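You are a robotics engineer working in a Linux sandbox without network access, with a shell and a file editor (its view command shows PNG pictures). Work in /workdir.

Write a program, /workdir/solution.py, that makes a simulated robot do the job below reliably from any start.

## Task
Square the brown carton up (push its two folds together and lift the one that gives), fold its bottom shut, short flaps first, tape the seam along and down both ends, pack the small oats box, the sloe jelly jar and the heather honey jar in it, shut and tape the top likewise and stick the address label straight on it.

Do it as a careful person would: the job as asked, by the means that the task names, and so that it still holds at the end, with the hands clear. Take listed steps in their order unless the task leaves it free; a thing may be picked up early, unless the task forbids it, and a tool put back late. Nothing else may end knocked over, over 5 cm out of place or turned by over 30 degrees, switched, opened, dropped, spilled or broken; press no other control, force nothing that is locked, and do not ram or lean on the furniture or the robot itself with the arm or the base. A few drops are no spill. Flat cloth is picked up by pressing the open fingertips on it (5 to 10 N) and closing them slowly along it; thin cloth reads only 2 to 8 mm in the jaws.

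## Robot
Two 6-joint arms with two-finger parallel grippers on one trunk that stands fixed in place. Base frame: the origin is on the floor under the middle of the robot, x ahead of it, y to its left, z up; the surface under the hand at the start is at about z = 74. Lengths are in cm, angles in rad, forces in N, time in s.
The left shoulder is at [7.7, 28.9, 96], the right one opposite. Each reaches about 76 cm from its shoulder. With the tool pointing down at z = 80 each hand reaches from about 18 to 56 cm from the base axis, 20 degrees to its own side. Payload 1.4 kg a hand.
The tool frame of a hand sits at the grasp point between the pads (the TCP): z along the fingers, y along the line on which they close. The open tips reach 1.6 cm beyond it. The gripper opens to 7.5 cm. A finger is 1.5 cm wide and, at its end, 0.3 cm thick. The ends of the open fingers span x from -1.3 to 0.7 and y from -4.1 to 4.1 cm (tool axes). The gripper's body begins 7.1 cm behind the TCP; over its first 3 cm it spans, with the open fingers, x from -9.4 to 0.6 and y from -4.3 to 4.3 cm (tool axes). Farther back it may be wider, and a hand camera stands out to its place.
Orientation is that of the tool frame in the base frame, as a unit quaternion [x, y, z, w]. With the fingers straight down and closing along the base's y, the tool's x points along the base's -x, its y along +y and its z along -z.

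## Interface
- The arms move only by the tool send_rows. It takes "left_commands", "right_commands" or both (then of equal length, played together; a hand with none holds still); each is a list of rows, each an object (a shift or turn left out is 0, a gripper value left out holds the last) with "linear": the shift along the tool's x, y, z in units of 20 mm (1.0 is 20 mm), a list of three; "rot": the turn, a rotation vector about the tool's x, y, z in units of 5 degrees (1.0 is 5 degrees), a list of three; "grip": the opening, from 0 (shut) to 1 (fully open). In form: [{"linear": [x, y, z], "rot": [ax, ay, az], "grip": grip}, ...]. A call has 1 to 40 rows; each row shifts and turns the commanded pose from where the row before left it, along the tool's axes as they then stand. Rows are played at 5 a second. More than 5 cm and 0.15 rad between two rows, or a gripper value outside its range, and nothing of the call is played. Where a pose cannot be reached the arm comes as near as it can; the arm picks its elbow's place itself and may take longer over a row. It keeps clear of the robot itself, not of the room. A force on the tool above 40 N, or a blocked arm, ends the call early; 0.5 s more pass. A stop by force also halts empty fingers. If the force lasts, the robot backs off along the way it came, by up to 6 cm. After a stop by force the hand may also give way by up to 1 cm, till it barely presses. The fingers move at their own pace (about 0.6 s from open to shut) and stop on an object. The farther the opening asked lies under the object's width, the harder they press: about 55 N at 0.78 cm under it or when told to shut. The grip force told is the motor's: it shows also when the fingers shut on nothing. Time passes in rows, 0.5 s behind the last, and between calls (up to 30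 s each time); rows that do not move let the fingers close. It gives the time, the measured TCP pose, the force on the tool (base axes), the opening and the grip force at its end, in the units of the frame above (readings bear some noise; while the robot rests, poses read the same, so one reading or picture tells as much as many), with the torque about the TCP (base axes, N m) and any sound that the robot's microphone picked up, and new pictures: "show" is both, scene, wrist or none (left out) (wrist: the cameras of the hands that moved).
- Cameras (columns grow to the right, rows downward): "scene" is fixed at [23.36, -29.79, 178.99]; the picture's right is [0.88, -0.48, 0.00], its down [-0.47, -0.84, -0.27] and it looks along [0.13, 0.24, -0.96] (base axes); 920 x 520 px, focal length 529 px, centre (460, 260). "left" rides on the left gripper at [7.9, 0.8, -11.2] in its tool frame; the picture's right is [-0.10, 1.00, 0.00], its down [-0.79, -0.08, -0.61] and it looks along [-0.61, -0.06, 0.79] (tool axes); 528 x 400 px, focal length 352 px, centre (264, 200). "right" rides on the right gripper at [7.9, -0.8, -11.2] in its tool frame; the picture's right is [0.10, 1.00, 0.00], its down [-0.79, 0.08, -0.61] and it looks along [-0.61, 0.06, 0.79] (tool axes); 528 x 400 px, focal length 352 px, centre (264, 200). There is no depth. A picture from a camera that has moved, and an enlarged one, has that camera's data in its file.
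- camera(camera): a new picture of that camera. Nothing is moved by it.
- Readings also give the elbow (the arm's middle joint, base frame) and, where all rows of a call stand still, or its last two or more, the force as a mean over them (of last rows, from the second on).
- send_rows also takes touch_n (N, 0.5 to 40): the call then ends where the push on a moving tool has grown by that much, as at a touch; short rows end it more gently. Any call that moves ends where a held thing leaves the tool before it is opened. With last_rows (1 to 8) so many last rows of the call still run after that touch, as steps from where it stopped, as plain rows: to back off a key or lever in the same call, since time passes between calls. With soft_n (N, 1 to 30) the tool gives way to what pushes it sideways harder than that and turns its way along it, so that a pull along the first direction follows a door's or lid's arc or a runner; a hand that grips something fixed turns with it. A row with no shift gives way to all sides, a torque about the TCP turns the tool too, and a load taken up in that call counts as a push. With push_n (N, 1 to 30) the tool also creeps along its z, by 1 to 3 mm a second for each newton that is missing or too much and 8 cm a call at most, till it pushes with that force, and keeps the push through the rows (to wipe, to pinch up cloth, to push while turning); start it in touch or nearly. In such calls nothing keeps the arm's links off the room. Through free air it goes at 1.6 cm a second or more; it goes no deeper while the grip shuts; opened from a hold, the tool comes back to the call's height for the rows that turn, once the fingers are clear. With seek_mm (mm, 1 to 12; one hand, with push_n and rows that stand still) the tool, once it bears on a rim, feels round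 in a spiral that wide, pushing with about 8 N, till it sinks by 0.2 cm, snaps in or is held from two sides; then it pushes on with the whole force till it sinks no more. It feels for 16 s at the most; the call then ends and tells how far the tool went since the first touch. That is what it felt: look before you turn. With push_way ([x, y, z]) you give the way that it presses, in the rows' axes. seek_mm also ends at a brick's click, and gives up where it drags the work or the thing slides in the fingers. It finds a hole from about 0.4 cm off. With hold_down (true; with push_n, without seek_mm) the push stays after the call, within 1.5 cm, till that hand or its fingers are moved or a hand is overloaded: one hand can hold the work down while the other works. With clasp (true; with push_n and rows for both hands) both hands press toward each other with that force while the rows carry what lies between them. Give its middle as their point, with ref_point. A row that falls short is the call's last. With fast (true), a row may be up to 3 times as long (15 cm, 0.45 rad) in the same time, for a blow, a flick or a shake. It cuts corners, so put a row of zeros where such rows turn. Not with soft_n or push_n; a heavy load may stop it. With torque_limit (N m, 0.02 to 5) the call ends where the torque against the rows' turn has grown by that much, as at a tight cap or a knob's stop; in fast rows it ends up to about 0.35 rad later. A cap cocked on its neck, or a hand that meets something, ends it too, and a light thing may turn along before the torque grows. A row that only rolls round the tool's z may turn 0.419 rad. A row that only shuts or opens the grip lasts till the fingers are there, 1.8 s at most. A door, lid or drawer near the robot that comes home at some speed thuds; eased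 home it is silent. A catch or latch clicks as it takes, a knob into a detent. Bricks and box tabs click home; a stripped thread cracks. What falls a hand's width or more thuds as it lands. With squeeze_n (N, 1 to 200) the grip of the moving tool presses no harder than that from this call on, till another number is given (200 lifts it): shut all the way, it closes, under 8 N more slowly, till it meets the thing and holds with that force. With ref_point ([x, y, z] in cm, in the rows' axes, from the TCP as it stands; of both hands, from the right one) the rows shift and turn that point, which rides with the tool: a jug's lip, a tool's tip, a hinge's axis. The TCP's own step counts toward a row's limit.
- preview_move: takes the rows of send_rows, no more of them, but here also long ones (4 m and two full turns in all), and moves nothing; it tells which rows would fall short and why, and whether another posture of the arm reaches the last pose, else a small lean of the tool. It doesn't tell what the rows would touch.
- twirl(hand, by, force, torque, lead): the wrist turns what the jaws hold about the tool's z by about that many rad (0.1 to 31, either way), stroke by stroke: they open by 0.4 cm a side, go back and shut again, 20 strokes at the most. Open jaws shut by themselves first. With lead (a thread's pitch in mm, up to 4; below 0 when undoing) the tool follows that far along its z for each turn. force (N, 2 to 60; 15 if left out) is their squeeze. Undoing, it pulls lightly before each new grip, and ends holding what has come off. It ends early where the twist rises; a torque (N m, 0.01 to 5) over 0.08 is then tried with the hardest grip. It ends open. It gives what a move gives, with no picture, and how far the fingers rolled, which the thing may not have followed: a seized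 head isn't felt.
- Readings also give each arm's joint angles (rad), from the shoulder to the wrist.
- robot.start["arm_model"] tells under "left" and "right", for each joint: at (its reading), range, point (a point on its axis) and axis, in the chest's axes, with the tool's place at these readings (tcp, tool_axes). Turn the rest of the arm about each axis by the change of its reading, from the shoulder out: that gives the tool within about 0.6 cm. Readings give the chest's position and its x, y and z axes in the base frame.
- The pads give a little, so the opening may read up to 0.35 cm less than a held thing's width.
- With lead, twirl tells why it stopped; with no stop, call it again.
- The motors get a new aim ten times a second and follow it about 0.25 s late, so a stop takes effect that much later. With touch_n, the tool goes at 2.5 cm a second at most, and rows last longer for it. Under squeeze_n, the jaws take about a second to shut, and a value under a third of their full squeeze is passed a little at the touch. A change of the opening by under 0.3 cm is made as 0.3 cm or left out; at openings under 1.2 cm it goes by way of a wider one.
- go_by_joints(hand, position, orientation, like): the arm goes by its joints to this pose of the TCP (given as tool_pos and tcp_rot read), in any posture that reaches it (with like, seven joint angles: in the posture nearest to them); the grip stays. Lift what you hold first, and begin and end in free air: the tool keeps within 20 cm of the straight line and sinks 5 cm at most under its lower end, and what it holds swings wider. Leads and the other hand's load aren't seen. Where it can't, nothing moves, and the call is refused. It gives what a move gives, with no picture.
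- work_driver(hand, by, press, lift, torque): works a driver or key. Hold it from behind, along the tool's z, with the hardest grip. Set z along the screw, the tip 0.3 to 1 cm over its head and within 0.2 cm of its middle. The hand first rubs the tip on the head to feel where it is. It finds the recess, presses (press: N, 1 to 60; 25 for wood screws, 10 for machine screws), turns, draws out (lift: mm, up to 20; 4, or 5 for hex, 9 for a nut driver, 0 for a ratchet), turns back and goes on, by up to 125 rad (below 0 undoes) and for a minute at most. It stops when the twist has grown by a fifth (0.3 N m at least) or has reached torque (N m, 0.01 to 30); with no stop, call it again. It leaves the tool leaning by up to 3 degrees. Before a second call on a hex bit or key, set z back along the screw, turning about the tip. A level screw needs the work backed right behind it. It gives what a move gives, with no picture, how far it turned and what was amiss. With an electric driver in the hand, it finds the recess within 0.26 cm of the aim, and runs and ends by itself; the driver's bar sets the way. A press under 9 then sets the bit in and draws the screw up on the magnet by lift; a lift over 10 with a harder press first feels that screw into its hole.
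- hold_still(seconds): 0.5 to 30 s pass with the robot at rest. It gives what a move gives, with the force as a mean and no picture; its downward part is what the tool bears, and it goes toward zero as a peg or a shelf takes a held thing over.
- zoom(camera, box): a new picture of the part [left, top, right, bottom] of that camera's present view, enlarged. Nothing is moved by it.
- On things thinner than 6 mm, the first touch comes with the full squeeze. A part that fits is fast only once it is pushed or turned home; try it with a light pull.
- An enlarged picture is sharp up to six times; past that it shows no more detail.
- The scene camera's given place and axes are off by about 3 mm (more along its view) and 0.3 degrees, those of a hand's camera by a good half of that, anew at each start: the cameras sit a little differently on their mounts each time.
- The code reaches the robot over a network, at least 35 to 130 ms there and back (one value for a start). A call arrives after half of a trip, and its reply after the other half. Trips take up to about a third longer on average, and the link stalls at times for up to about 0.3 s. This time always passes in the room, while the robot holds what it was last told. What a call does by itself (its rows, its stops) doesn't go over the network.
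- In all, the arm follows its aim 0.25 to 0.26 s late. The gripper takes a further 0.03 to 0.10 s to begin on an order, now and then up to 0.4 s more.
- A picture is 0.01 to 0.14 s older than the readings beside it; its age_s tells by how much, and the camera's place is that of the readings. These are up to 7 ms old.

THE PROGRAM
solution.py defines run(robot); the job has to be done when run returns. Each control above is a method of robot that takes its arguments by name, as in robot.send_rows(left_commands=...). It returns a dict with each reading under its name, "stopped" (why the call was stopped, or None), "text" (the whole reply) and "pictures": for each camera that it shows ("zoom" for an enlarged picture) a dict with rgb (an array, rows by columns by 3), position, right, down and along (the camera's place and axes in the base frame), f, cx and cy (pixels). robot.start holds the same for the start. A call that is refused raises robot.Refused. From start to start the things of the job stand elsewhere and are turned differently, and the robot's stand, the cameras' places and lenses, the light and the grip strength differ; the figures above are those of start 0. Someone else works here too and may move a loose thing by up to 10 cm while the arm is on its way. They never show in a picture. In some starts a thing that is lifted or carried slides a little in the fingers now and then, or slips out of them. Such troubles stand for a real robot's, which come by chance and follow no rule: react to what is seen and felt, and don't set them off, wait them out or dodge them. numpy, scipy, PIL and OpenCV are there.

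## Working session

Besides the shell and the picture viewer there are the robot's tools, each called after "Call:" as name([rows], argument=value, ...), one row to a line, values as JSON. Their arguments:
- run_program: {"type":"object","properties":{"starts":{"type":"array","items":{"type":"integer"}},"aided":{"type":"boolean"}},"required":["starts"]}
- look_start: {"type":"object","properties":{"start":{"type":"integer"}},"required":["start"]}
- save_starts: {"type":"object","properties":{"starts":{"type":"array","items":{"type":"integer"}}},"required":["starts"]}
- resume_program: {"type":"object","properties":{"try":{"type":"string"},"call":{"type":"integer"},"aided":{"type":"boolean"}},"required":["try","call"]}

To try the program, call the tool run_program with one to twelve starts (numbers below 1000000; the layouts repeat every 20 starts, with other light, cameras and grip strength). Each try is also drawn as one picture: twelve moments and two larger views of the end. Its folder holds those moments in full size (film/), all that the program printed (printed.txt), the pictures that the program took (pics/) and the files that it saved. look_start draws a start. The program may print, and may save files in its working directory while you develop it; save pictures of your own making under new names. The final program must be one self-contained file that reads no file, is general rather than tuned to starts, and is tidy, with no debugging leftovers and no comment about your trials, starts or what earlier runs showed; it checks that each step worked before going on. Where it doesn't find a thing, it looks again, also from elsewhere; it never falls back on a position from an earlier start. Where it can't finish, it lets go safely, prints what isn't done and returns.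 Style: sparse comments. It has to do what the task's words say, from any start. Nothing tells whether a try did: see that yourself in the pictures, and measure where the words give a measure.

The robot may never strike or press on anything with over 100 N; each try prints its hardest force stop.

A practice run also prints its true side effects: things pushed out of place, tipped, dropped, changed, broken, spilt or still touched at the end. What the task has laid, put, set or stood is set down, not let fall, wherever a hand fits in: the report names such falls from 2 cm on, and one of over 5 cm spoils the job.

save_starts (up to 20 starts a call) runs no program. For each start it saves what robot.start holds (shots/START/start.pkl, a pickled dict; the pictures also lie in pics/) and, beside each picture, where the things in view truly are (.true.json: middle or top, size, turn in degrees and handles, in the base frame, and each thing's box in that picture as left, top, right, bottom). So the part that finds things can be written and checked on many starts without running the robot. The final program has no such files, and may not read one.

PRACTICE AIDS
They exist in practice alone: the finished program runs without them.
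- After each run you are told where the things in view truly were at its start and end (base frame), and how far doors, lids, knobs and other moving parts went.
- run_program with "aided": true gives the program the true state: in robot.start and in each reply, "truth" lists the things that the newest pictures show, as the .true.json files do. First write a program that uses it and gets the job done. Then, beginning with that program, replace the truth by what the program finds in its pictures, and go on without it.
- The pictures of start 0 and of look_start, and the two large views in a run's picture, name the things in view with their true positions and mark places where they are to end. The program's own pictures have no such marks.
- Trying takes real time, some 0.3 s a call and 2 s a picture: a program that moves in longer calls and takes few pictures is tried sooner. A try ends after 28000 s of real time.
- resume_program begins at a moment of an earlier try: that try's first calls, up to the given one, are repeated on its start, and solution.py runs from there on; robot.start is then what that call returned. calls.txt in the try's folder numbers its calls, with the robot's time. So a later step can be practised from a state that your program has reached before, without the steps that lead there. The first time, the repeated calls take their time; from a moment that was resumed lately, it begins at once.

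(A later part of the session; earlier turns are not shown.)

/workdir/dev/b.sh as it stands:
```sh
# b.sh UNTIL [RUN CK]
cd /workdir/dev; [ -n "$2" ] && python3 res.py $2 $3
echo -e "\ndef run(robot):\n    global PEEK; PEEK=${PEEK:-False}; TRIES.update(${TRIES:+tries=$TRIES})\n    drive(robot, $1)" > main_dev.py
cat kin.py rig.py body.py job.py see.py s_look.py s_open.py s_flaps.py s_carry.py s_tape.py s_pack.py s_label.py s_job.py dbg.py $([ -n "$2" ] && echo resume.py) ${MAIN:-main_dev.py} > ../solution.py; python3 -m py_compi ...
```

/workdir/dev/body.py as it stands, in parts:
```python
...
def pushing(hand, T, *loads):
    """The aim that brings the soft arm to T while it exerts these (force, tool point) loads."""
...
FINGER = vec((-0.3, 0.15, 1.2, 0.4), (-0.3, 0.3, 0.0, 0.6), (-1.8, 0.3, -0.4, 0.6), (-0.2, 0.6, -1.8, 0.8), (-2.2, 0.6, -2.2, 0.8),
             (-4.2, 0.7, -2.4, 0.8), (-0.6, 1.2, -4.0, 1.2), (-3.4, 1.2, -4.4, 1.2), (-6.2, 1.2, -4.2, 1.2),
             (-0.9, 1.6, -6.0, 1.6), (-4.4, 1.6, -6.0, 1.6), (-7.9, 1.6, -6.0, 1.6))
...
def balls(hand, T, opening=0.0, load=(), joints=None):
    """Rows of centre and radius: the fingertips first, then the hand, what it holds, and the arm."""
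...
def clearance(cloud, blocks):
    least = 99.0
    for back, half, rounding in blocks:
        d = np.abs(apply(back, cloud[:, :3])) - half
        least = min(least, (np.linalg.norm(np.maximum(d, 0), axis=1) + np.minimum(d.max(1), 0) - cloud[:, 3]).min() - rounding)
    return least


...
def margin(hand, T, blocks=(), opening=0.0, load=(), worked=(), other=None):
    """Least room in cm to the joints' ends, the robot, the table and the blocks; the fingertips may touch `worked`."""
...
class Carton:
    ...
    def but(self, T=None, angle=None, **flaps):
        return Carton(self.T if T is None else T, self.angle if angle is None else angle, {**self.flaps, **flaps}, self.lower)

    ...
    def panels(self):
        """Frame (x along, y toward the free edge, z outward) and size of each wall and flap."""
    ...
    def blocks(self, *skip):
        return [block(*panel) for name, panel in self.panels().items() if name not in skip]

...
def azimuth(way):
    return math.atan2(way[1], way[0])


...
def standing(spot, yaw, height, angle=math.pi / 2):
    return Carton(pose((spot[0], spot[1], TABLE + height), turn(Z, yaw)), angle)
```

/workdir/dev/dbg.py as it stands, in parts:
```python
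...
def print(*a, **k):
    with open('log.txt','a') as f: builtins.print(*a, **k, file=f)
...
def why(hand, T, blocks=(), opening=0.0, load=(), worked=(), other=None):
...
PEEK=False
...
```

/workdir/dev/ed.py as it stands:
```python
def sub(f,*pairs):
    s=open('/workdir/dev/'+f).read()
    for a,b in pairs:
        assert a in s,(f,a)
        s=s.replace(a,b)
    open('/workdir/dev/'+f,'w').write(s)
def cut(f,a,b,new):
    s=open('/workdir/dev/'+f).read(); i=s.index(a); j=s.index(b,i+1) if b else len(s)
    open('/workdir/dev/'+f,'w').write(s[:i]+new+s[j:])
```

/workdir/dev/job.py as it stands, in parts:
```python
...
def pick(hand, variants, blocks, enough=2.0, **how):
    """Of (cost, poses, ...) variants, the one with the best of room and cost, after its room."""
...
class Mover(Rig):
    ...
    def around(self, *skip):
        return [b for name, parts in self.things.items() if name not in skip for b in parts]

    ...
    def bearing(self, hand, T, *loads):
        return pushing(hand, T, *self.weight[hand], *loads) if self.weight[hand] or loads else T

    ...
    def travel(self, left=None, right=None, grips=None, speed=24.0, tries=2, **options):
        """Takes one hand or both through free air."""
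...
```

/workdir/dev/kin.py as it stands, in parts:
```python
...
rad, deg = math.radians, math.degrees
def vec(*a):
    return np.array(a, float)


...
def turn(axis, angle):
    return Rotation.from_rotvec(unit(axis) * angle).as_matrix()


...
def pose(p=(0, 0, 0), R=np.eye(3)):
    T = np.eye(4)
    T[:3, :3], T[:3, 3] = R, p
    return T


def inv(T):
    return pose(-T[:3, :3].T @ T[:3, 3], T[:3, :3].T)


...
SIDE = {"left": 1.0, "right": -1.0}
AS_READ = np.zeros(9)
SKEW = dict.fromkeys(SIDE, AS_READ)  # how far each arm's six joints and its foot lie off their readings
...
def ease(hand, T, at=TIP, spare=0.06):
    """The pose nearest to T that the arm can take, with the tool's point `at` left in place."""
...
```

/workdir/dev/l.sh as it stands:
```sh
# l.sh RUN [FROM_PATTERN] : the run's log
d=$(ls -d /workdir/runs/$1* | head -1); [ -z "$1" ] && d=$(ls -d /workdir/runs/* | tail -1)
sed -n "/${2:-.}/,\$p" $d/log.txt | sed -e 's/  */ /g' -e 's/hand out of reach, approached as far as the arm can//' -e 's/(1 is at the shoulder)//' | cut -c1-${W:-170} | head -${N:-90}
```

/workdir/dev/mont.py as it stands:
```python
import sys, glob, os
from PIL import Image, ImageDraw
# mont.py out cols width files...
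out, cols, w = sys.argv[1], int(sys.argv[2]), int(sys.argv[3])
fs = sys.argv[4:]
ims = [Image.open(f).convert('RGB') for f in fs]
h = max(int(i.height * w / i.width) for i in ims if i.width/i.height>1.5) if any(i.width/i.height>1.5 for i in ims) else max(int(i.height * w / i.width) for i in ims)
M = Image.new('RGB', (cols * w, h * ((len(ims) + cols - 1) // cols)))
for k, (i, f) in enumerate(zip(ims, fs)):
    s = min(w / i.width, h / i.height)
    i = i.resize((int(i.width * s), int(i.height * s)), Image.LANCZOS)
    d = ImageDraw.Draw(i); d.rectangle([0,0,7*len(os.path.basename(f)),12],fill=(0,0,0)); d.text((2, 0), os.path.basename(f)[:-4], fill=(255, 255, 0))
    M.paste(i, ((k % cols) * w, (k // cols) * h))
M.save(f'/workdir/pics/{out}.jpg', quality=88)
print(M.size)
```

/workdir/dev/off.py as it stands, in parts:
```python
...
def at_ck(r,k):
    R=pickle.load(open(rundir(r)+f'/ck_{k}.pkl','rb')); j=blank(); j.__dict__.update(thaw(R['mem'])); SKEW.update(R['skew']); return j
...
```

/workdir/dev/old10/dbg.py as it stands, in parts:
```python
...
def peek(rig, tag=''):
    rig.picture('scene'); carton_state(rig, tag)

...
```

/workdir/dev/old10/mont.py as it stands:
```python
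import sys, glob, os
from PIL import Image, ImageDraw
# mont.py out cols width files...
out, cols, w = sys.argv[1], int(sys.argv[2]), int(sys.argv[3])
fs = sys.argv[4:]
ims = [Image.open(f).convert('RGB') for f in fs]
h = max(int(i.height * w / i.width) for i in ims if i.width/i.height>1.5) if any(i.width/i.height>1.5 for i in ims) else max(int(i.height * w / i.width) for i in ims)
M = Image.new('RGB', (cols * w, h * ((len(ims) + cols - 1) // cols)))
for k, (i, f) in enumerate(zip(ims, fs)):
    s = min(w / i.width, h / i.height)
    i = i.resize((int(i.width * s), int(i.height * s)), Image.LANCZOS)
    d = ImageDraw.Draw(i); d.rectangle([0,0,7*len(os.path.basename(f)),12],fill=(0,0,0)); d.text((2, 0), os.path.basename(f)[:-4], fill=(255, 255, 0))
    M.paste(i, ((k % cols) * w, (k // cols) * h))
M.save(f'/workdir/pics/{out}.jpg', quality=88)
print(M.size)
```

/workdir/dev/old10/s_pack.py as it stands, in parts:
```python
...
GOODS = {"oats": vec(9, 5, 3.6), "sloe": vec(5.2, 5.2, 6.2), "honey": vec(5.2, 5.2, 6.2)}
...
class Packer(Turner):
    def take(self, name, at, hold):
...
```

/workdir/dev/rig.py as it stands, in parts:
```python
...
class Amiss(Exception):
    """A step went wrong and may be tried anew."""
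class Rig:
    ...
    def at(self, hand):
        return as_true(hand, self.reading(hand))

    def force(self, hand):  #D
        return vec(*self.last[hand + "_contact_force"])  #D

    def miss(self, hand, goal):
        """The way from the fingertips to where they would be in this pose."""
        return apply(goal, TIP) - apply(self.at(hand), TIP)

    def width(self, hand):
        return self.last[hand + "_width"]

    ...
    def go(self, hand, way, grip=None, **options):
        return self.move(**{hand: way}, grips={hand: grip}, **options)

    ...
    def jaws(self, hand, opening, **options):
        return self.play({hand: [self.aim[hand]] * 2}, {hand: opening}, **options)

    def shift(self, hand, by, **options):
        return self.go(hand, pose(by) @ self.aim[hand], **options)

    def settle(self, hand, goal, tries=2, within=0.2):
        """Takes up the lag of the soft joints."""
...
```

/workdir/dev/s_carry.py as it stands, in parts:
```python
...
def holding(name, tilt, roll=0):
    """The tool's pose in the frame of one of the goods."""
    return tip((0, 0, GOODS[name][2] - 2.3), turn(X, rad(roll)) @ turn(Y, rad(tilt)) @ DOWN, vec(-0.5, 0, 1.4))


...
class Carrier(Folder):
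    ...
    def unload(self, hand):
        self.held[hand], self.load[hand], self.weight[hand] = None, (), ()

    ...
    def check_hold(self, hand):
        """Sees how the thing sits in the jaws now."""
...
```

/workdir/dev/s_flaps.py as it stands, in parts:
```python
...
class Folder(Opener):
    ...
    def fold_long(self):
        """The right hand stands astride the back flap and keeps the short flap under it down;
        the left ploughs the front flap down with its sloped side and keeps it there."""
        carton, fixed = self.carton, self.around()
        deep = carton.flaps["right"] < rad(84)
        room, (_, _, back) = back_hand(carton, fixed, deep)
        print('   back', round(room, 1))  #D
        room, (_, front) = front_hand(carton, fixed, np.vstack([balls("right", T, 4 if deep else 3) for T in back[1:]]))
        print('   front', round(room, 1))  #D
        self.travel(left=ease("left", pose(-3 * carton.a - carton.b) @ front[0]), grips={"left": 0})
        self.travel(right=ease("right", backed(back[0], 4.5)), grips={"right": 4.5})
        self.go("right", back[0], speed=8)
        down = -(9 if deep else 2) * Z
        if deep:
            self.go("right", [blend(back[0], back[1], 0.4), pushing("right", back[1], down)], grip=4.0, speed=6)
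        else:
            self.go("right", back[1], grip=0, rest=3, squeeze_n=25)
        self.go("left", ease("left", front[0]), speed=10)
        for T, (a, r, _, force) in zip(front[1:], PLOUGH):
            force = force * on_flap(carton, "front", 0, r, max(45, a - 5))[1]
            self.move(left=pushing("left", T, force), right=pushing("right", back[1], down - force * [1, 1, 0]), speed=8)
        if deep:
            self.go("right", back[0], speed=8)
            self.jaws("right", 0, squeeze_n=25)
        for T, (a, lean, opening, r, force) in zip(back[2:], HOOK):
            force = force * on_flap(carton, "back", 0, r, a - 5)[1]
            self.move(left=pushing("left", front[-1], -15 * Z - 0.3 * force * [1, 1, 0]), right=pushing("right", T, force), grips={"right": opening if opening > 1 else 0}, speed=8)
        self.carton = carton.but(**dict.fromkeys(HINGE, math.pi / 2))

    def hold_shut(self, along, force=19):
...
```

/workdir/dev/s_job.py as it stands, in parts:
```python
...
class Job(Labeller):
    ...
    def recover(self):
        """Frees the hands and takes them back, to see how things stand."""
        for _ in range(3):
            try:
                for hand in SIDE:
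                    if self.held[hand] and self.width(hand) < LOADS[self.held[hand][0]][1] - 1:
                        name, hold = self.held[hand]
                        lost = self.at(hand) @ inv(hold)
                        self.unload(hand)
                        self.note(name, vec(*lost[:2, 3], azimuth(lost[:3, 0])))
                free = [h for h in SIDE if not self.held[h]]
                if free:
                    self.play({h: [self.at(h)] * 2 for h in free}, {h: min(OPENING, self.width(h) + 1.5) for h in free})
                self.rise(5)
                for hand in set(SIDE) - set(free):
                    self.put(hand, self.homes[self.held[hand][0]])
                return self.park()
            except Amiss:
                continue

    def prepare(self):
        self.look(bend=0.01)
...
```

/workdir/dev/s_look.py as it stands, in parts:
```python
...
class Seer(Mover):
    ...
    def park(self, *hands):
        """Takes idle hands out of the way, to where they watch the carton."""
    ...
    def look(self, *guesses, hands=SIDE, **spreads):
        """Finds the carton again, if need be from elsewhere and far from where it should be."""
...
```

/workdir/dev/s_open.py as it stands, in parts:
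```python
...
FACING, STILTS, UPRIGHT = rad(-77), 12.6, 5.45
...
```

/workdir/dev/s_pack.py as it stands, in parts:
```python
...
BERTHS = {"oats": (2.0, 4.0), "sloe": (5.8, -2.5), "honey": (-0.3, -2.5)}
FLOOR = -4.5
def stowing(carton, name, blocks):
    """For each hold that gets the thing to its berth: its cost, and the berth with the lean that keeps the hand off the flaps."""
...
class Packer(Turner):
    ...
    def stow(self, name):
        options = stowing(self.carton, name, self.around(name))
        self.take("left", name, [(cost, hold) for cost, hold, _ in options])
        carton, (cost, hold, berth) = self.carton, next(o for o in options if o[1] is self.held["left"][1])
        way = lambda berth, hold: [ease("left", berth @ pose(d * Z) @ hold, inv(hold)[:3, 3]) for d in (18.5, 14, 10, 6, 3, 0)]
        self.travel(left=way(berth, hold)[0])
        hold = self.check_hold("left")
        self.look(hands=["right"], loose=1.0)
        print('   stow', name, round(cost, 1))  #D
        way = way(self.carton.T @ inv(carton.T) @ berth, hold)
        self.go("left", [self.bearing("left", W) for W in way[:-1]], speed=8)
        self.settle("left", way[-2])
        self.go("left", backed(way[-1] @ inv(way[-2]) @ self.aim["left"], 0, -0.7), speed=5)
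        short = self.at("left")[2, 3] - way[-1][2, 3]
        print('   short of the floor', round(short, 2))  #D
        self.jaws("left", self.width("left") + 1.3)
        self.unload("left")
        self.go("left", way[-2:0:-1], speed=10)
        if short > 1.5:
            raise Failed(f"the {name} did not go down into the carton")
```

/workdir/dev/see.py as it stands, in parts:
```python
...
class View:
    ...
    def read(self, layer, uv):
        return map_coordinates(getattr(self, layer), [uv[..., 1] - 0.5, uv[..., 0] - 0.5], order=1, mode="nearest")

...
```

```bash
cd /workdir/dev; ls /workdir/runs/101_start27/film; ls /workdir/runs/101_start27/pics/*.png | tail -4; cat > e1.py <<'E'
exec(open('off.py').read())
j=at_ck(101,13); c=j.carton; print(c.o,deg(azimuth(c.a)),[round(deg(v)) for v in c.flaps.values()])
for name in GOODS:
  for cost,hold,berth in stowing(c,name,j.around(name)):
    T=berth@hold
    print(name,round(cost,1),round(deg(math.acos(-hold[2,2]))),(inv(c.T)@T)[:3,3],[why('left',berth@pose(d*Z)@hold,c.blocks(),6.0) for d in (0,3,6)])
print(list(c.panels()))
E
python3 e1.py; grep -n -A22 "def stow" old10/s_pack.py | head -60; grep -n "BERTHS =" old10/*.py
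```

```text
00_495s.png
01_495s.png
02_525s.png
03_525s.png
04_554s.png
05_554s.png
06_584s.png
07_584s.png
08_616s.png
09_616s.png
10_646s.png
11_646s.png
/workdir/runs/101_start27/pics/516_left.png
/workdir/runs/101_start27/pics/526_left.png
/workdir/runs/101_start27/pics/527_zoom.png
/workdir/runs/101_start27/pics/528_right.png
[32.54 -9.44 79.45] -77.92511132322187 [8, 0, -26, -32]
oats 2.2 0 [ 1.5   3.19 -1.18] ['b-3:-0.0', 'b-2:0.5', 'reach:0.4']
oats 2.2 8 [ 1.31  3.22 -1.26] ['b-8:0.1', 'b-8:1.0', 'b-11:0.1']
oats 2.7 16 [ 1.13  3.38 -1.45] ['b-5:-0.5', 'b-8:0.3', 'b-11:0.5']
sloe 2.2 24 [ 4.77 -1.72  0.82] ['b-11:0.2', 'b-11:0.2', 'b-11:0.5']
sloe 2.3 32 [ 4.63 -1.75  0.67] ['b-11:0.2', 'b-11:0.2', 'b-11:0.3']
honey 1.9 8 [-0.99 -1.68  1.06] ['b-11:0.2', 'b-11:0.2', 'b-11:0.8']
['front', 'front flap', 'front lower', 'back', 'back flap', 'back lower', 'left', 'left flap', 'left lower', 'right', 'right flap', 'right lower']
20:def stowing(carton, name, blocks):
21-    """Poses of the left hand on its way up from where the thing belongs, and its hold on it."""
22-    (a, b), size, variants = BERTHS[name], GOODS[name], []
23-    for tilt, more in itertools.product((0, -8, -16, -24, -32), (0, 3, -3)):
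24-        lean, hold = rad(3.6 * b + more), holding(name, tilt)
25-        berth = carton.T @ pose((a, b, FLOOR + size[1] / 2 * abs(math.sin(lean))), turn(X, lean)) @ pose(size[2] / 2 * Z)
26-        way = [pose(d * berth[:3, 2]) @ berth @ hold for d in (0, 3, 6)]
27-        variants.append((abs(tilt) / 60 + abs(more) / 20, way, hold))
28-    r = pick("left", variants, blocks + carton.blocks(), opening=6.0); print([why('left',T,blocks+carton.blocks(),6.0) for T in r[1][1]], carton.T[:3,:3].T@r[1][1][0][:3,2]); return r
29-
30-
31-class Packer(Turner):
32-    def take(self, name, at, hold):
33-        turns = (0, 180) if name == "oats" else range(0, 360, 15)
34-        variants = []
35-        for k in turns:
36-            T = at @ pose(R=turn(Z, rad(k))) @ hold
37-            variants.append((abs(solve("left", T)[0][5]) / 3, [T, backed(T, 0, 5)]))
38-        room, (_, (T, above)) = pick("left", variants, self.around(name) + self.carton.blocks(), opening=OPENING, other=self.cloud("right")); print('   take', name, room)
39-        self.travel(left=above, grips={"left": OPENING})
40-        self.go("left", backed(T, 0, 0.5), speed=8)
41-        self.settle("left", T)
42-        self.jaws("left", 0, squeeze_n=15 if name == "oats" else 25); show(self,'gripped',('left',))
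--
47:    def stow(self, name):
48-        room, (cost, (T, above, _), hold) = stowing(self.carton, name, self.around(name)); print('   stow', name, room, cost)
49-        self.take(name, self.goods[name], hold)
50-        held, up = inv(hold)[:3, 3], unit(above[:3, 3] - T[:3, 3])
51-        way = [ease("left", pose(d * up) @ T, held) for d in (18.5, 14, 10, 6, 3, 0)]
52-        self.travel(left=way[0]); self.picture('left')
53-        self.go("left", [self.bearing("left", W) for W in way[1:-1]], speed=8)
54-        self.settle("left", way[-2])
55-        self.go("left", backed(way[-1] @ inv(way[-2]) @ self.aim["left"], 0, -0.7), speed=5); show(self,'down',('left',))
56-        self.jaws("left", self.width("left") + 1.3)
57-        self.load["left"], self.weight["left"] = (), ()
58-        self.go("left", way[-2:0:-1], speed=10)
old10/s_pack.py:6:BERTHS = {"oats": (2.0, 4.0), "sloe": (5.8, -2.5), "honey": (-0.3, -2.5)}
```

```bash
cd /workdir/dev; cat > p1.py <<'E'
from ed import *
sub('s_pack.py',("""self.look(hands=["right"], loose=1.0)
        print('   stow'""","""self.look(hands=["right"], loose=1.0, bend=0.02)
        print('   stow'"""),
("""        self.go("left", [self.bearing("left", W) for W in way[:-1]], speed=8)
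""","""        for W in way[:-1] * PEEK: self.go("left", self.bearing("left", W), speed=8); self.peek(); print('      miss', self.miss('left', W), self.force('left'))  #D
        if not PEEK: self.go("left", [self.bearing("left", W) for W in way[:-1]], speed=8)
"""),("""        print('   short of the floor', round(short, 2))  #D
""","""        print('   short of the floor', round(short, 2))  #D
        if PEEK: self.peek(); print('      miss', self.miss('left', way[-1]), self.force('left'))  #D
"""))
E
python3 p1.py; PEEK=True TRIES=1 ./b.sh 14 101 13
```

```text
101_start27 call 463
built
```

Call:
resume_program(try="101_start27", call=463, aided=true)

```text
start 27: the program ran to its end; ended at 653 s after 45 calls; force stops 0; side effects: none; picture: runs/102_start27/film.png
truly, at the start (base frame, cm): brown carton middle [38.3, -16.7, 74.2], turned -110.0 degrees; small oats box middle [46.3, 27.3, 75.8], turned 80.0 degrees; brown carton inside top [34.1, -15.2, 81.8], turned -110.0 degrees; sloe jelly jar middle [28.2, 15.1, 77.1], turned -118.0 degrees; heather honey jar middle [23.0, 27.1, 77.1], turned 69.0 degrees; address label middle [45.1, 9.6, 81.5], turned -124.0 degrees; brown carton left bottom flap middle [31.5, -10.5, 74.8], turned to 0.0 degrees (shut 90.0, open 0.0); brown carton front bottom flap middle [29.9, -13.7, 74.2], turned to 0.0 degrees (shut 90.0, open 0.0); brown carton left wall middle [39.5, -13.4, 74.8], turned to 2.0 degrees (shut 90.0, open 0.0); brown carton back bottom flap middle [24.8, -27.8, 75.1], turned to 0.0 degrees (shut 90.0, open 0.0); brown carton left top flap middle [47.5, -16.3, 74.8], turned to 0.0 degrees (shut 90.0, open 0.0); brown carton back wall middle [33.2, -30.8, 75.1], turned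 to 178.0 degrees (shut 90.0, open 0.0); brown carton front top flap middle [46.6, -19.7, 74.2], turned to 0.0 degrees (shut 90.0, open 0.0); label feeder middle [47.3, 8.1, 77.7], turned -124.0 degrees; brown carton back top flap middle [41.6, -33.8, 75.1], turned to 0.0 degrees (shut 90.0, open 0.0)
truly, at the end (base frame, cm): brown carton middle [25.6, -11.0, 79.2], turned 102.0 degrees; small oats box middle [36.9, -9.3, 76.4], turned -77.0 degrees; brown carton inside top [33.1, -9.4, 74.8], turned 102.0 degrees; sloe jelly jar middle [31.1, -16.6, 77.3], turned 138.0 degrees; heather honey jar middle [28.9, 25.0, 77.1], turned 20.0 degrees; address label middle [45.1, 9.6, 81.5], turned -124.0 degrees; brown carton left top flap middle [35.8, -21.8, 87.4], turned to -24.7 degrees (shut 90.0, open 0.0); brown carton front top flap middle [25.7, -11.0, 88.1], turned to 0.5 degrees (shut 90.0, open 0.0); brown carton right top flap middle [30.4, 3.2, 87.4], turned to -24.8 degrees (shut 90.0, open 0.0); brown carton left wall middle [35.5, -20.2, 79.2], turned to 89.3 degrees (shut 90.0, open 0.0); brown carton left bottom flap middle [34.6, -16.5, 74.6], turned to 90.1 degrees (shut 90.0, open 0.0); brown carton right wall middle [30.8, 1.6, 79.2], turned to 89.3 degrees (shut 90.0, open 0.0); brown carton back top flap middle [40.6, -7.6, 88.1], turned to 0.3 degrees (shut 90.0, open 0.0); brown carton front bottom flap middle [29.4, -10.2, 74.2], turned to 90.4 degrees (shut 90.0, open 0.0); brown carton back wall middle [40.6, -7.6, 79.2], turned to 90.7 degrees (shut 90.0, open 0.0); brown carton back bottom flap middle [36.9, -8.4, 74.2], turned to 90.4 degrees (shut 90.0, open 0.0)
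truly, parts that move: brown carton left bottom flap turns from 90 (shut) to 0 (open) degrees: 0 at the start, 0 to 91.4 on the way, 90.1 at the end; brown carton front bottom flap turns from 90 (shut) to 0 (open) degrees: 0 at the start, 0 to 90.6 on the way, 90.4 at the end; brown carton left wall turns from 90 (shut) to 0 (open) degrees: 2 at the start, 2 to 89.3 on the way, 89.3 at the end; brown carton back bottom flap turns from 90 (shut) to 0 (open) degrees: 0 at the start, 0 to 90.5 on the way, 90.4 at the end; brown carton left top flap turns from 90 (shut) to 0 (open) degrees: 0 at the start, -54 to 0.4 on the way, -24.7 at the end; brown carton back wall turns from 90 (shut) to 0 (open) degrees: 178 at the start, 90.7 to 178 on the way, 90.7 at the end; brown carton front top flap turns from 90 (shut) to 0 (open) degrees: 0 at the start, 0 to 0.9 on the way, 0.5 at the end; brown carton back top flap turns from 90 (shut) to 0 (open) degrees: 0 at the start, 0 to 11.2 on the way, 0.3 at the end
FAILED 13 pack the sloe stopped in row 4 (left hand): the held thing left the tool; the commanded pose is now the measured one
```

```bash
cd /workdir/dev; ./l.sh 102; ls /workdir/runs/102*/pics/*.png | tail -12 | xargs -n1 basename | tr '\n' ' '
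```

```text
-- ck 13 call 463 real 0
== pack ('sloe',) t610
 take sloe 2.0
 found sloe k0 0.72 true[28.2 15.1 77.1] yaw-118.0 tilt0 err[0.1 0.1] -0
 [619.4] gripped | l [27.9 16.2 78.9] e[ 0. 0.1 -0.4] r0.6 F[-1 0 2] w5.02
 ! tight way 0.7 ('left', 'reach:1.3')
 in hand sloe [-0.09 0.01 -0.05] [ 0. 0. -0.] 0.27
 look#5 sr [0.52] d0.21 o[33.1 -9.4 79.3] yaw-78 th91 err[-0.4 -0.1] 1 th-1 flaps 0 0 -25 -25 / 8 -0 -26 -32
 stow sloe 2.2
 peek#8 o[33.1 -9.4 79.3] yaw-78 u[-0. 0.] th91 0 0 -25 -25 l[ 4.7 0.6 17.8] r[ 15.4 -17.1 18.4]
 miss [-0.04 -0.59 0.02] [-2.7 3.2 -2.4]
 peek#11 o[33.1 -9.4 79.3] yaw-78 u[-0. 0.] th91 0 0 -25 -25 l[ 5.2 0.3 13.9] r[ 15.4 -17.1 18.4]
 miss [-0.36 -0.41 -0.48] [-0.4 1.5 -0.6]
 peek#14 o[33.1 -9.3 79.3] yaw-78 u[-0. 0.] th91 0 0 -25 -25 l[ 5.5 -0.1 10. ] r[ 15.4 -17.1 18.4]
 miss [-0.61 -0.22 -0.57] [ 1.8 -2.5 -0.5]
 peek#17 o[33.1 -9.3 79.3] yaw-78 u[-0. 0.] th91 0 0 -25 -25 l[ 5.5 -0.7 5.7] r[ 15.4 -17.1 18.4]
 miss [-0.59 -0.22 -0.21] [ 1.2 -0.7 -0.8]
 peek#20 o[33.1 -9.3 79.3] yaw-78 u[-0. 0.] th91 0 0 -25 -25 l[ 5.9 -1.3 3.3] r[ 15.4 -17.1 18.5]
 miss [-0.59 0.14 -0.76] [ 2.6 -2.7 0. ]
 short of the floor 2.94
 peek#23 o[33.1 -9.3 79.3] yaw-78 u[0. 0.] th91 0 0 -25 -25 l[ 7.9 -1.5 2.6] r[ 15.4 -17.1 18.4]
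 miss [-1.22 2.03 -3.01] [-0.2 0.7 10.7]
 ! stop 647.0 stopped in row 4 (left hand): the held thing left the tool; the commanded pose is now the measured one []
 AMISS stopped in row 4 (left hand): the held thing left the tool; the commanded pose is now the measured o
FAILED stopped in row 4 (left hand): the held thing left the tool; the commanded pose is now the measured one
540_zoom.png 541_left.png 542_right.png 544_zoom.png 545_left.png 546_right.png 548_zoom.png 549_left.png 550_right.png 554_zoom.png 555_left.png 556_right.png 
```

```bash
cd /workdir/dev; P=$(ls -d /workdir/runs/102*)/pics; python3 mont.py z 3 520 $P/548_zoom.png $P/549_left.png $P/550_right.png $P/554_zoom.png $P/555_left.png $P/556_right.png; sed -n '1,40p' body.py | grep -v "^$" | sed -n '16,40p'
```

```text
(1560, 586)
        force, at = load if isinstance(load, tuple) else (load, TIP)
        torque += [(apply(N, at) - apply(here, at)) @ force / 1e-2 for N in near]
    return chain(hand, np.clip(q + torque / STIFF, LOW + 0.02, HIGH - 0.02))[0]
# ---------------------------------------------------------------- room to move
FINGER = vec((-0.3, 0.15, 1.2, 0.4), (-0.3, 0.3, 0.0, 0.6), (-1.8, 0.3, -0.4, 0.6), (-0.2, 0.6, -1.8, 0.8), (-2.2, 0.6, -2.2, 0.8),
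             (-4.2, 0.7, -2.4, 0.8), (-0.6, 1.2, -4.0, 1.2), (-3.4, 1.2, -4.4, 1.2), (-6.2, 1.2, -4.2, 1.2),
             (-0.9, 1.6, -6.0, 1.6), (-4.4, 1.6, -6.0, 1.6), (-7.9, 1.6, -6.0, 1.6))
PALM = vec(*[(x, y, -7.9, 1.3) for x in (-8.4, -4.4, -0.4) for y in (-3.3, 0, 3.3)],
           *[(-4.4, 0, z, 3.0) for z in (-10.5, -13.5, -16.7)], (1.5, 0, -12.5, 1.5), (5, 0, -13, 1.5), (8.6, 0, -12.1, 2.2))
TIPS, LINKS = 10, 15
def balls(hand, T, opening=0.0, load=(), joints=None):
    """Rows of centre and radius: the fingertips first, then the hand, what it holds, and the arm."""
```

View /workdir/pics/z.jpg

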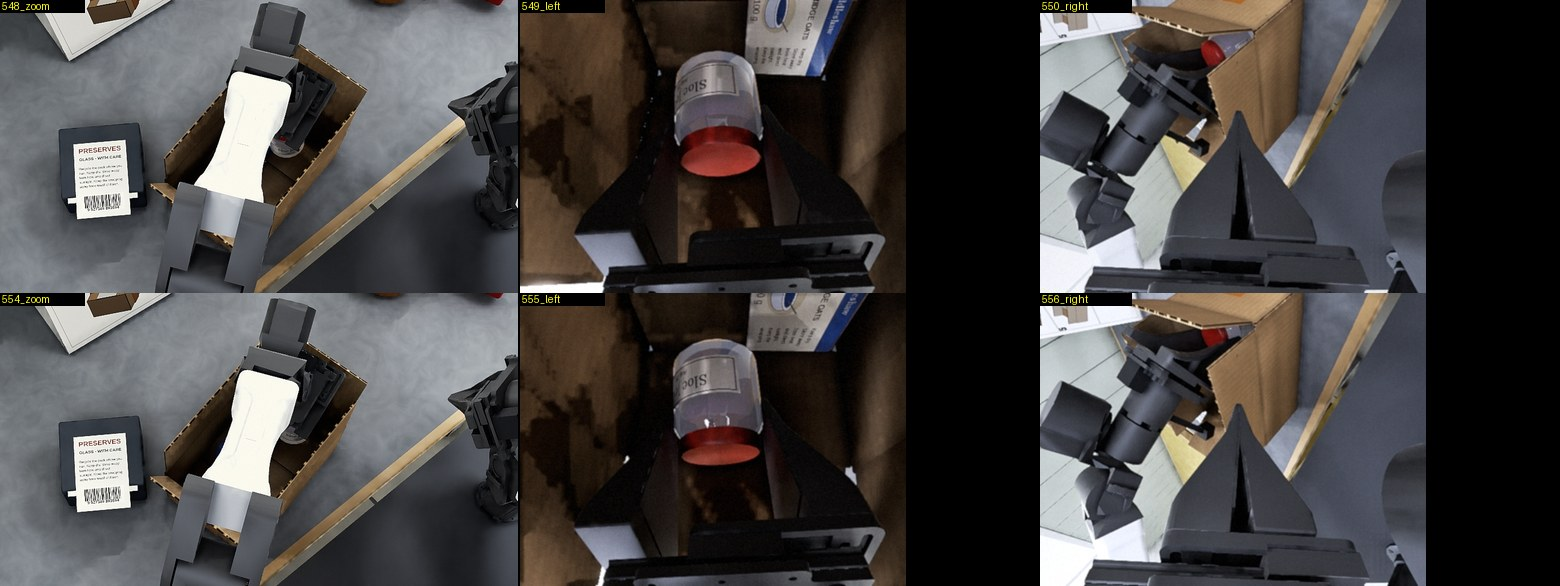

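```bash
cd /workdir/dev; cat > e1.py <<'E'
exec(open('off.py').read())
SKEW.update(dict.fromkeys(SIDE, AS_READ))
def best(c,name,a,b):
    out=(-99,)
    for tilt in (8,0,-8,-16,-24,-32):
        hold=holding(name,tilt)
        for lean in np.sign(b)*vec(6,9,12,15,18):
            berth=c.T@pose((a,b,FLOOR+GOODS[name][1]/2*abs(math.sin(rad(lean)))),turn(X,rad(lean)))
            P=[berth@pose(d*Z)@hold for d in (0,3,6)]
            m=min(margin('left',T,[],5.0,worked=()) for T in P)
            body=min(clearance(balls('left',T,5.0)[2*len(FINGER):],c.blocks()) for T in P)
            fing=min(clearance(balls('left',T,5.0)[:2*len(FINGER)],c.blocks()) for T in P)
            s=min(m,body,fing+0.5)
            if s>out[0]: out=(s,tilt,lean,m,body,fing)
    return out
for dock in ((33,-10),(43.5,-10),(36,-17)):
  c=standing(dock,FACING,UPRIGHT).but(left=-0.44,right=-0.44); print(dock)
  for name,a,b in [('oats',2,4),('oats',2,4.5),('oats',0,4.5),('sloe',5.8,-2.5),('sloe',5.8,-3.5),('sloe',6.8,-3.5),('sloe',6.8,-4),('sloe',-0.3,-2.5),('sloe',-0.3,-3.5),('sloe',-1.5,-3.5),('sloe',-2.5,-3.5)]:
    print('  ',name,a,b,np.round(best(c,name,a,b),1))
E
python3 e1.py
```

```text
(33, -10)
   oats 2 4 [ 1.2 -8.  18.   5.6  1.6  0.7]
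   oats 2 4.5 [ 0.7 -8.  18.   5.9  1.6  0.2]
   oats 0 4.5 [ 0.7  0.  18.   4.8  1.8  0.2]
   sloe 5.8 -2.5 [  1.5 -24.   -9.    7.7   2.1   1. ]
   sloe 5.8 -3.5 [  1.2 -24.  -15.    5.4   1.8   0.7]
   sloe 6.8 -3.5 [  1.2 -32.  -15.    7.8   1.2   0.7]
   sloe 6.8 -4 [  1.1 -32.  -15.    7.5   1.2   0.6]
   sloe -0.3 -2.5 [ 0.6 -8.  -9.   4.4  0.6  1.1]
   sloe -0.3 -3.5 [  0.6  -8.  -12.    3.5   0.6   0.7]
   sloe -1.5 -3.5 [ 0.   0.  -6.   1.3  0.8 -0.5]
   sloe -2.5 -3.5 [ 0.6  0.  -9.   2.2  0.9  0.1]
(43.5, -10)
   oats 2 4 [ -0.5 -16.   15.    0.8  -0.5   0.1]
   oats 2 4.5 [ -0.5 -16.   15.    0.2  -0.5  -0.4]
   oats 0 4.5 [ -1.4 -32.    6.    6.5  -1.4  -1.7]
   sloe 5.8 -2.5 [  0.2 -32.   -6.    0.2   0.2   0.4]
   sloe 5.8 -3.5 [ -0.1 -32.   -6.    1.8   0.2  -0.6]
   sloe 6.8 -3.5 [ -0.7 -32.   -6.   -0.7   0.6  -0.6]
   sloe 6.8 -4 [ -0.6 -32.   -6.    0.1   0.1  -1.1]
   sloe -0.3 -2.5 [ -1.1 -32.  -12.    8.6  -1.1   0.6]
   sloe -0.3 -3.5 [ -1.1 -32.  -12.    8.9  -1.1   0.5]
   sloe -1.5 -3.5 [ -1.1 -32.  -18.    6.9  -1.1  -0.1]
   sloe -2.5 -3.5 [ -0.8 -32.   -9.    9.   -0.8  -0. ]
(36, -17)
   oats 2 4 [ -1.8 -32.    9.    6.4  -1.8  -0.9]
   oats 2 4.5 [ -1.8 -32.    9.    6.4  -1.8  -1.4]
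   oats 0 4.5 [ -1.4 -32.    6.    6.5  -1.4  -1.7]
   sloe 5.8 -2.5 [ -1.1 -32.   -6.   -1.1   0.2   0.4]
   sloe 5.8 -3.5 [ -0.1 -32.   -6.   -0.    0.2  -0.6]
   sloe 6.8 -3.5 [ -2.7 -32.   -6.   -2.7   0.6  -0.6]
   sloe 6.8 -4 [ -2.2 -32.   -6.   -2.2   0.1  -1.1]
   sloe -0.3 -2.5 [ -1.1 -32.  -12.    8.4  -1.1   0.6]
   sloe -0.3 -3.5 [ -1.1 -32.  -12.    7.9  -1.1   0.5]
   sloe -1.5 -3.5 [ -1.1 -32.  -18.    8.5  -1.1  -0.1]
   sloe -2.5 -3.5 [ -0.8 -32.   -9.    6.5  -0.8  -0. ]
```

```bash
cd /workdir/dev; cat > p1.py <<'E'
from ed import *
cut('s_pack.py',"BERTHS =","class Packer",'''BERTHS = {"oats": (1.5, 4.2), "sloe": (6.6, -3.4), "honey": (-0.4, -3.4)}
FLOOR = -4.5


def stowing(carton, name, blocks):
    """For the best holds that get the thing to its berth: the cost, and the berth with the lean that keeps the hand off the flaps."""
    (a, b), found = BERTHS[name], []
    for tilt in (0, -8, -16, -24, -32):
        variants, hold = [], holding(name, tilt)
        for lean in (6, 9, 12, 15, 18):
            berth = carton.T @ pose((a, b, FLOOR + GOODS[name][1] / 2 * math.sin(rad(lean))), turn(X, math.copysign(rad(lean), b)))
            variants.append((lean / 60, [berth @ pose(d * Z) @ hold for d in (0, 3, 6)], berth))
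        room, (cost, _, berth) = pick("left", variants, blocks + carton.blocks(), opening=5.0)
        found.append((abs(tilt) / 90 + cost + 1 - room, hold, berth))
    return [f for f in found if f[0] < min(f[0] for f in found) + 0.4]


''')
cut('s_pack.py',"    def stow(self, name):",None,'''    def stow(self, name):
        options = stowing(self.carton, name, self.around(name))
        self.take("left", name, [(cost, hold) for cost, hold, _ in options])
        cost, hold, berth = next(o for o in options if o[1] is self.held["left"][1])
        berth = inv(self.carton.T) @ berth
        down = lambda shift, hold: [ease("left", self.carton.T @ pose(shift) @ berth @ pose(d * Z) @ hold, inv(hold)[:3, 3]) for d in (18.5, 14, 10, 7, 3, 0)]
        self.travel(left=down(0 * Z, hold)[0])
        print('   stow', name, round(cost, 1))  #D
        for a, b in ((0, 0), (-0.8, 0.6), (0.8, 0.6), (-1.5, -0.6)):
            hold = self.check_hold("left")
            self.look(hands=["right"], loose=1.0, bend=0.02)
            way = down(vec(a, b * np.sign(berth[1, 3]), 0), hold)
            self.go("left", [self.bearing("left", W) for W in way[:4]], speed=8)
            for now, then in zip(way[3:], way[4:]):
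                self.settle("left", now, tries=1)
                self.go("left", then @ inv(now) @ self.aim["left"], speed=5)
            self.shift("left", -0.7 * Z, speed=4)
            short = self.at("left")[2, 3] - way[-1][2, 3]
            print('   short of the floor', round(short, 2), self.miss('left', way[-1]))  #D
            if PEEK: self.peek()  #D
            if short < 1.0:
                self.go("left", self.at("left"), grip=self.width("left") + 1.3, rest=2)
                self.unload("left")
                return self.go("left", way[-2:0:-1], speed=10)
            self.go("left", [self.bearing("left", W) for W in way[-2::-1]], speed=10)
        raise Amiss(f"the {name} does not go down into the carton")
''')
sub('s_job.py',("""        self.park()
        return max(self.look(bend=0.25).flaps[h] for h in SIDE) < -0.1
""","""        self.park()
        seen = self.look(bend=0.25)
        self.carton = seen.but(front=0, back=0, left=-0.45, right=-0.45)
        return max(seen.flaps[h] for h in SIDE) < -0.1
"""))
E
python3 p1.py; TRIES=1 ./b.sh 20 101 11
```

```text
101_start27 call 427
built
```

Call:
resume_program(try="101_start27", call=427, aided=true)

```text
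start 27: the program ran to its end; ended at 749 s after 129 calls; force stops 0; side effects: none; picture: runs/103_start27/film.png
truly, at the start (base frame, cm): brown carton middle [38.3, -16.7, 74.2], turned -110.0 degrees; small oats box middle [46.3, 27.3, 75.8], turned 80.0 degrees; brown carton inside top [34.1, -15.2, 81.8], turned -110.0 degrees; sloe jelly jar middle [28.2, 15.1, 77.1], turned -118.0 degrees; heather honey jar middle [23.0, 27.1, 77.1], turned 69.0 degrees; address label middle [45.1, 9.6, 81.5], turned -124.0 degrees; brown carton left bottom flap middle [31.5, -10.5, 74.8], turned to 0.0 degrees (shut 90.0, open 0.0); brown carton front bottom flap middle [29.9, -13.7, 74.2], turned to 0.0 degrees (shut 90.0, open 0.0); brown carton left wall middle [39.5, -13.4, 74.8], turned to 2.0 degrees (shut 90.0, open 0.0); brown carton back bottom flap middle [24.8, -27.8, 75.1], turned to 0.0 degrees (shut 90.0, open 0.0); brown carton left top flap middle [47.5, -16.3, 74.8], turned to 0.0 degrees (shut 90.0, open 0.0); brown carton back wall middle [33.2, -30.8, 75.1], turned to 178.0 degrees (shut 90.0, open 0.0); brown carton front top flap middle [46.6, -19.7, 74.2], turned to 0.0 degrees (shut 90.0, open 0.0); label feeder middle [47.3, 8.1, 77.7], turned -124.0 degrees; brown carton back top flap middle [41.6, -33.8, 75.1], turned to 0.0 degrees (shut 90.0, open 0.0)
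truly, at the end (base frame, cm): brown carton middle [25.9, -10.4, 79.2], turned 101.0 degrees; small oats box middle [36.8, -9.3, 76.4], turned -75.0 degrees; brown carton inside top [33.4, -8.9, 74.8], turned 101.0 degrees; sloe jelly jar middle [31.9, -15.9, 77.8], turned -123.0 degrees; heather honey jar middle [30.1, -8.9, 77.5], turned -33.0 degrees; address label middle [45.1, 9.6, 81.5], turned -124.0 degrees; brown carton front top flap middle [28.9, -9.8, 86.7], turned to 52.1 degrees (shut 90.0, open 0.0); brown carton left top flap middle [34.8, -16.0, 84.1], turned to 87.6 degrees (shut 90.0, open 0.0); brown carton left wall middle [35.6, -19.8, 79.2], turned to 89.3 degrees (shut 90.0, open 0.0); brown carton back top flap middle [38.9, -7.6, 87.5], turned to 32.6 degrees (shut 90.0, open 0.0); brown carton right top flap middle [32.0, -1.6, 83.9], turned to 90.1 degrees (shut 90.0, open 0.0); brown carton left bottom flap middle [34.8, -16.0, 74.6], turned to 89.9 degrees (shut 90.0, open 0.0); brown carton right wall middle [31.3, 2.2, 79.2], turned to 89.3 degrees (shut 90.0, open 0.0); brown carton front bottom flap middle [29.6, -9.6, 74.2], turned to 90.2 degrees (shut 90.0, open 0.0); brown carton back wall middle [40.9, -7.2, 79.2], turned to 90.7 degrees (shut 90.0, open 0.0); brown carton back bottom flap middle [37.2, -8.0, 74.2], turned to 90.2 degrees (shut 90.0, open 0.0)
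truly, parts that move: brown carton left bottom flap turns from 90 (shut) to 0 (open) degrees: 0 at the start, 0 to 93.8 on the way, 89.9 at the end; brown carton front bottom flap turns from 90 (shut) to 0 (open) degrees: 0 at the start, 0 to 90.6 on the way, 90.2 at the end; brown carton left wall turns from 90 (shut) to 0 (open) degrees: 2 at the start, 2 to 89.3 on the way, 89.3 at the end; brown carton back bottom flap turns from 90 (shut) to 0 (open) degrees: 0 at the start, 0 to 90.5 on the way, 90.2 at the end; brown carton left top flap turns from 90 (shut) to 0 (open) degrees: 0 at the start, -53 to 111.8 on the way, 87.6 at the end; brown carton back wall turns from 90 (shut) to 0 (open) degrees: 178 at the start, 90.7 to 178 on the way, 90.7 at the end; brown carton front top flap turns from 90 (shut) to 0 (open) degrees: 0 at the start, -19 to 90.3 on the way, 52.1 at the end; brown carton back top flap turns from 90 (shut) to 0 (open) degrees: 0 at the start, -23.9 to 49.7 on the way, 32.6 at the end
FAILED 16 fold and tape the top's long flaps stopped in row 6 (right hand): the arm was blocked (hand on something outside); the commanded pose is now the measured one
```

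```bash
cd /workdir/dev; N=130 ./l.sh 103 "ck 12"
```

```text
-- ck 12 call 440 real 15
== pack ('oats',) t571
 take oats 2.0
 found oats k0 0.71 true[46.3 27.3 75.8] yaw80.0 tilt0 err[-0.3 -0.1] -0
 [582.7] gripped | l [45.8 26.9 76.5] e[0.3 0.1 0. ] r0.8 F[ 0 -1 0] w4.86
 ! tight way 0.3 ('left', 'reach:1.3')
 stow oats 0.8
 in hand oats [-0.15 0.09 0.31] [-0. 0.5 0.1] 0.59
 look#15 slr [0.46] d0.19 o[33.2 -9.2 79.3] yaw-79 th91 err[-0.6 -0.3] 0 th-0 flaps 1 0 -25 -24 / 0 -0 -26 -26
 short of the floor -0.31 [0. 0.04 0.31]
-- ck 13 call 461 real 68
== pack ('sloe',) t609
 take sloe 2.0
 found sloe k0 0.72 true[28.2 15.1 77.1] yaw-118.0 tilt0 err[0.1 0.1] -0
 [618.0] gripped | l [27.8 16.2 78.9] e[ 0.2 -0. -0.1] r0.6 F[1 2 4] w5.02
 ! tight way 0.7 ('left', 'reach:1.3')
 stow sloe 0.8
 in hand sloe [-0.12 0.01 -0.1 ] [ 0. -0.1 -0. ] 0.36
 look#20 sr [0.5] d0.16 o[33.2 -9.2 79.3] yaw-79 th91 err[-0.4 -0.1] 0 th-1 flaps 0 0 -25 -24 / 0 -0 -26 -26
 short of the floor 0.06 [-0.05 0.07 -0.07]
-- ck 14 call 482 real 113
== pack ('honey',) t643
 take honey 2.0
 ! tight way 0.7 ('left', 'reach:1.3')
 found honey k0 0.30 true[28.9 25. 77.1] yaw20.0 tilt0 err[0.2 0.2] -0
 [656.6] gripped | l [28.4 25.7 79.1] e[ 0.1 -0. -0.1] r0.8 F[0 0 1] w5.02
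 stow honey 0.7
 in hand honey [-0.23 0. -0.12] [ 0. 0.1 -0. ] 0.23
 look#26 slr [0.46] d0.13 o[33.2 -9.2 79.3] yaw-79 th91 err[-0.3 -0. ] 0 th-1 flaps 0 0 -25 -24 / 0 -1 -26 -26
 short of the floor -0.36 [0.16 0.18 0.36]
-- ck 15 call 504 real 147
== shut_short () t672
 look#29 slr [0.57] d0.21 o[33.2 -9.2 79.3] yaw-79 th91 err[-0.4 0. ] 0 th-1 flaps 0 0 -25 -24 / 5 -3 -25 -32
 pinch 2.0
 look#32 slr [0.46] d0.18 o[33.2 -9.2 79.3] yaw-79 th91 err[-0.3 -0. ] 0 th-1 flaps 0 0 -25 -24 / 5 2 -25 -32
 look#35 slr [0.43] d0.13 o[33.3 -9.2 79.3] yaw-78 th91 err[-0. 0.3] 0 th-1 flaps -6 -8 -25 -24 / 4 -4 -23 -28
 rake left 0.5 0.0
 rake right 1.7 0.2
 look#38 slr [0.74] d0.12 o[33.3 -9.2 79.3] yaw-78 th91 err[-0.4 0.2] 0 th-0 flaps -6 -8 -25 -24 / 4 -7 -23 -28
 lag 0 0.2 0.2 -0.1 -0.2 [0. 0.]
 lag 1 -0.1 0.3 -0.1 -0.4 [0. 0.]
 lag 2 -0.2 -0.1 -0.1 -0.7 [0. 0.]
 lag 3 -0.6 -0.3 -0.2 -0.9 [0. 0.]
 lag 4 -2.2 -0.5 -0.2 -1.0 [0. 0.]
 lag 5 -1.6 -0.5 -0.2 -1.0 [0. 0.]
 look#41 slr [0.58] d0.11 o[33.2 -8.7 79.3] yaw-78 th91 err[-0.3 -0.1] 1 th-1 flaps -6 -8 90 61 / -5 -6 88 66
-- ck 16 call 538 real 192
== shut_long () t709
 back 2.0
 front -0.4
 ! tight way 1.2 ('left', 'stand:-2.0')
 ! stop 743.0 stopped in row 6 (right hand): the arm was blocked (hand on something outside); the commanded pose is now the []
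 AMISS stopped in row 6 (right hand): the arm was blocked (hand on something outside); the commanded pose i
FAILED stopped in row 6 (right hand): the arm was blocked (hand on something outside); the commanded pose is now the measured one
```

```bash
cd /workdir/dev; cat > p1.py <<'E'
from ed import *
sub('s_flaps.py',("""right=pushing("right", back[1], down - force * [1, 1, 0]), speed=8)
""","""right=pushing("right", back[1], down - force * [1, 1, 0]), speed=8)
            if PEEK and a in (22, 91): self.peek()  #D
"""),("""grips={"right": opening if opening > 1 else 0}, speed=8)
""","""grips={"right": opening if opening > 1 else 0}, speed=8)
            if PEEK: self.peek(); print('      miss', self.miss('right', T), self.force('right'), self.width('right'))  #D
"""),("""            self.jaws("right", 0, squeeze_n=25)
        for T""","""            self.jaws("right", 0, squeeze_n=25)
            if PEEK: self.peek(); print('      miss', self.miss('right', back[0]), self.force('right'), self.width('right'))  #D
        for T"""))
E
python3 p1.py; PEEK=True TRIES=1 ./b.sh 17 103 16; grep -n -A32 "def fold_long" old10/s_flaps.py | cut -c1-200
```

```text
103_start27 call 538
built
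213:    def fold_long(self):
214-        """The right hand stands astride the back flap and keeps the short flap under it down;
215-        the left ploughs the front flap down with its sloped side and keeps it there."""
216-        carton, fixed = self.carton, self.around()
217-        deep = carton.flaps["right"] < rad(84)
218-        room, (_, _, back) = back_hand(carton, fixed, deep); print('   back', room)
219-        room, (_, front) = front_hand(carton, fixed, np.vstack([balls("right", T, 4 if deep else 3) for T in back[1:]])); print('   front', room)
220-        self.travel(left=ease("left", pose(-3 * carton.a - carton.b) @ front[0]), grips={"left": 0})
221-        self.travel(right=ease("right", backed(back[0], 4.5)), grips={"right": 4.5})
222-        self.go("right", back[0], speed=8)
223-        down = -(9 if deep else 2) * Z
224-        if deep:
225-            self.go("right", [blend(back[0], back[1], 0.4), pushing("right", back[1], down)], grip=4.0, speed=6)
226-        else:
227-            self.go("right", back[1], grip=0, rest=3, squeeze_n=25)
228-        show(self,'astride',('right',)); self.look()
229-        self.go("left", ease("left", front[0]), speed=10)
230-        for T, (a, r, _, force) in zip(front[1:], PLOUGH):
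231-            force = force * on_flap(carton, "front", 0, r, max(45, a - 5))[1]
232-            self.move(left=pushing("left", T, force), right=pushing("right", back[1], down - force * [1, 1, 0]), speed=8)
233-            print(a, carton.T[:3,:3].T@(apply(T,TIP)-apply(self.at('left'),TIP)), end=''); self.look()
234-        if deep:
235-            self.go("right", back[0], speed=8)
236-            self.jaws("right", 0, squeeze_n=25)
237-        for T, (a, lean, opening, r, force) in zip(back[2:], HOOK):
238-            force = force * on_flap(carton, "back", 0, r, a - 5)[1]
239-            self.move(left=pushing("left", front[-1], -15 * Z - 0.3 * force * [1, 1, 0]), right=pushing("right", T, force), grips={"right": opening if opening > 1 else 0}, speed=8)
240-            print(a, carton.T[:3,:3].T@(apply(T,TIP)-apply(self.at('right'),TIP)), end=''); self.look()
241-
242-    def hold_shut(self, along, force=19):
243-        """The left hand's open fingers press both long flaps down."""
244-        carton = self.carton
245-        variants = [(abs(tilt - 30) / 40, [astride(carton, "front", along, tilt, -1, 90, 0, 5.0, 5.0)]) for tilt in (20, 30, 40)]
```

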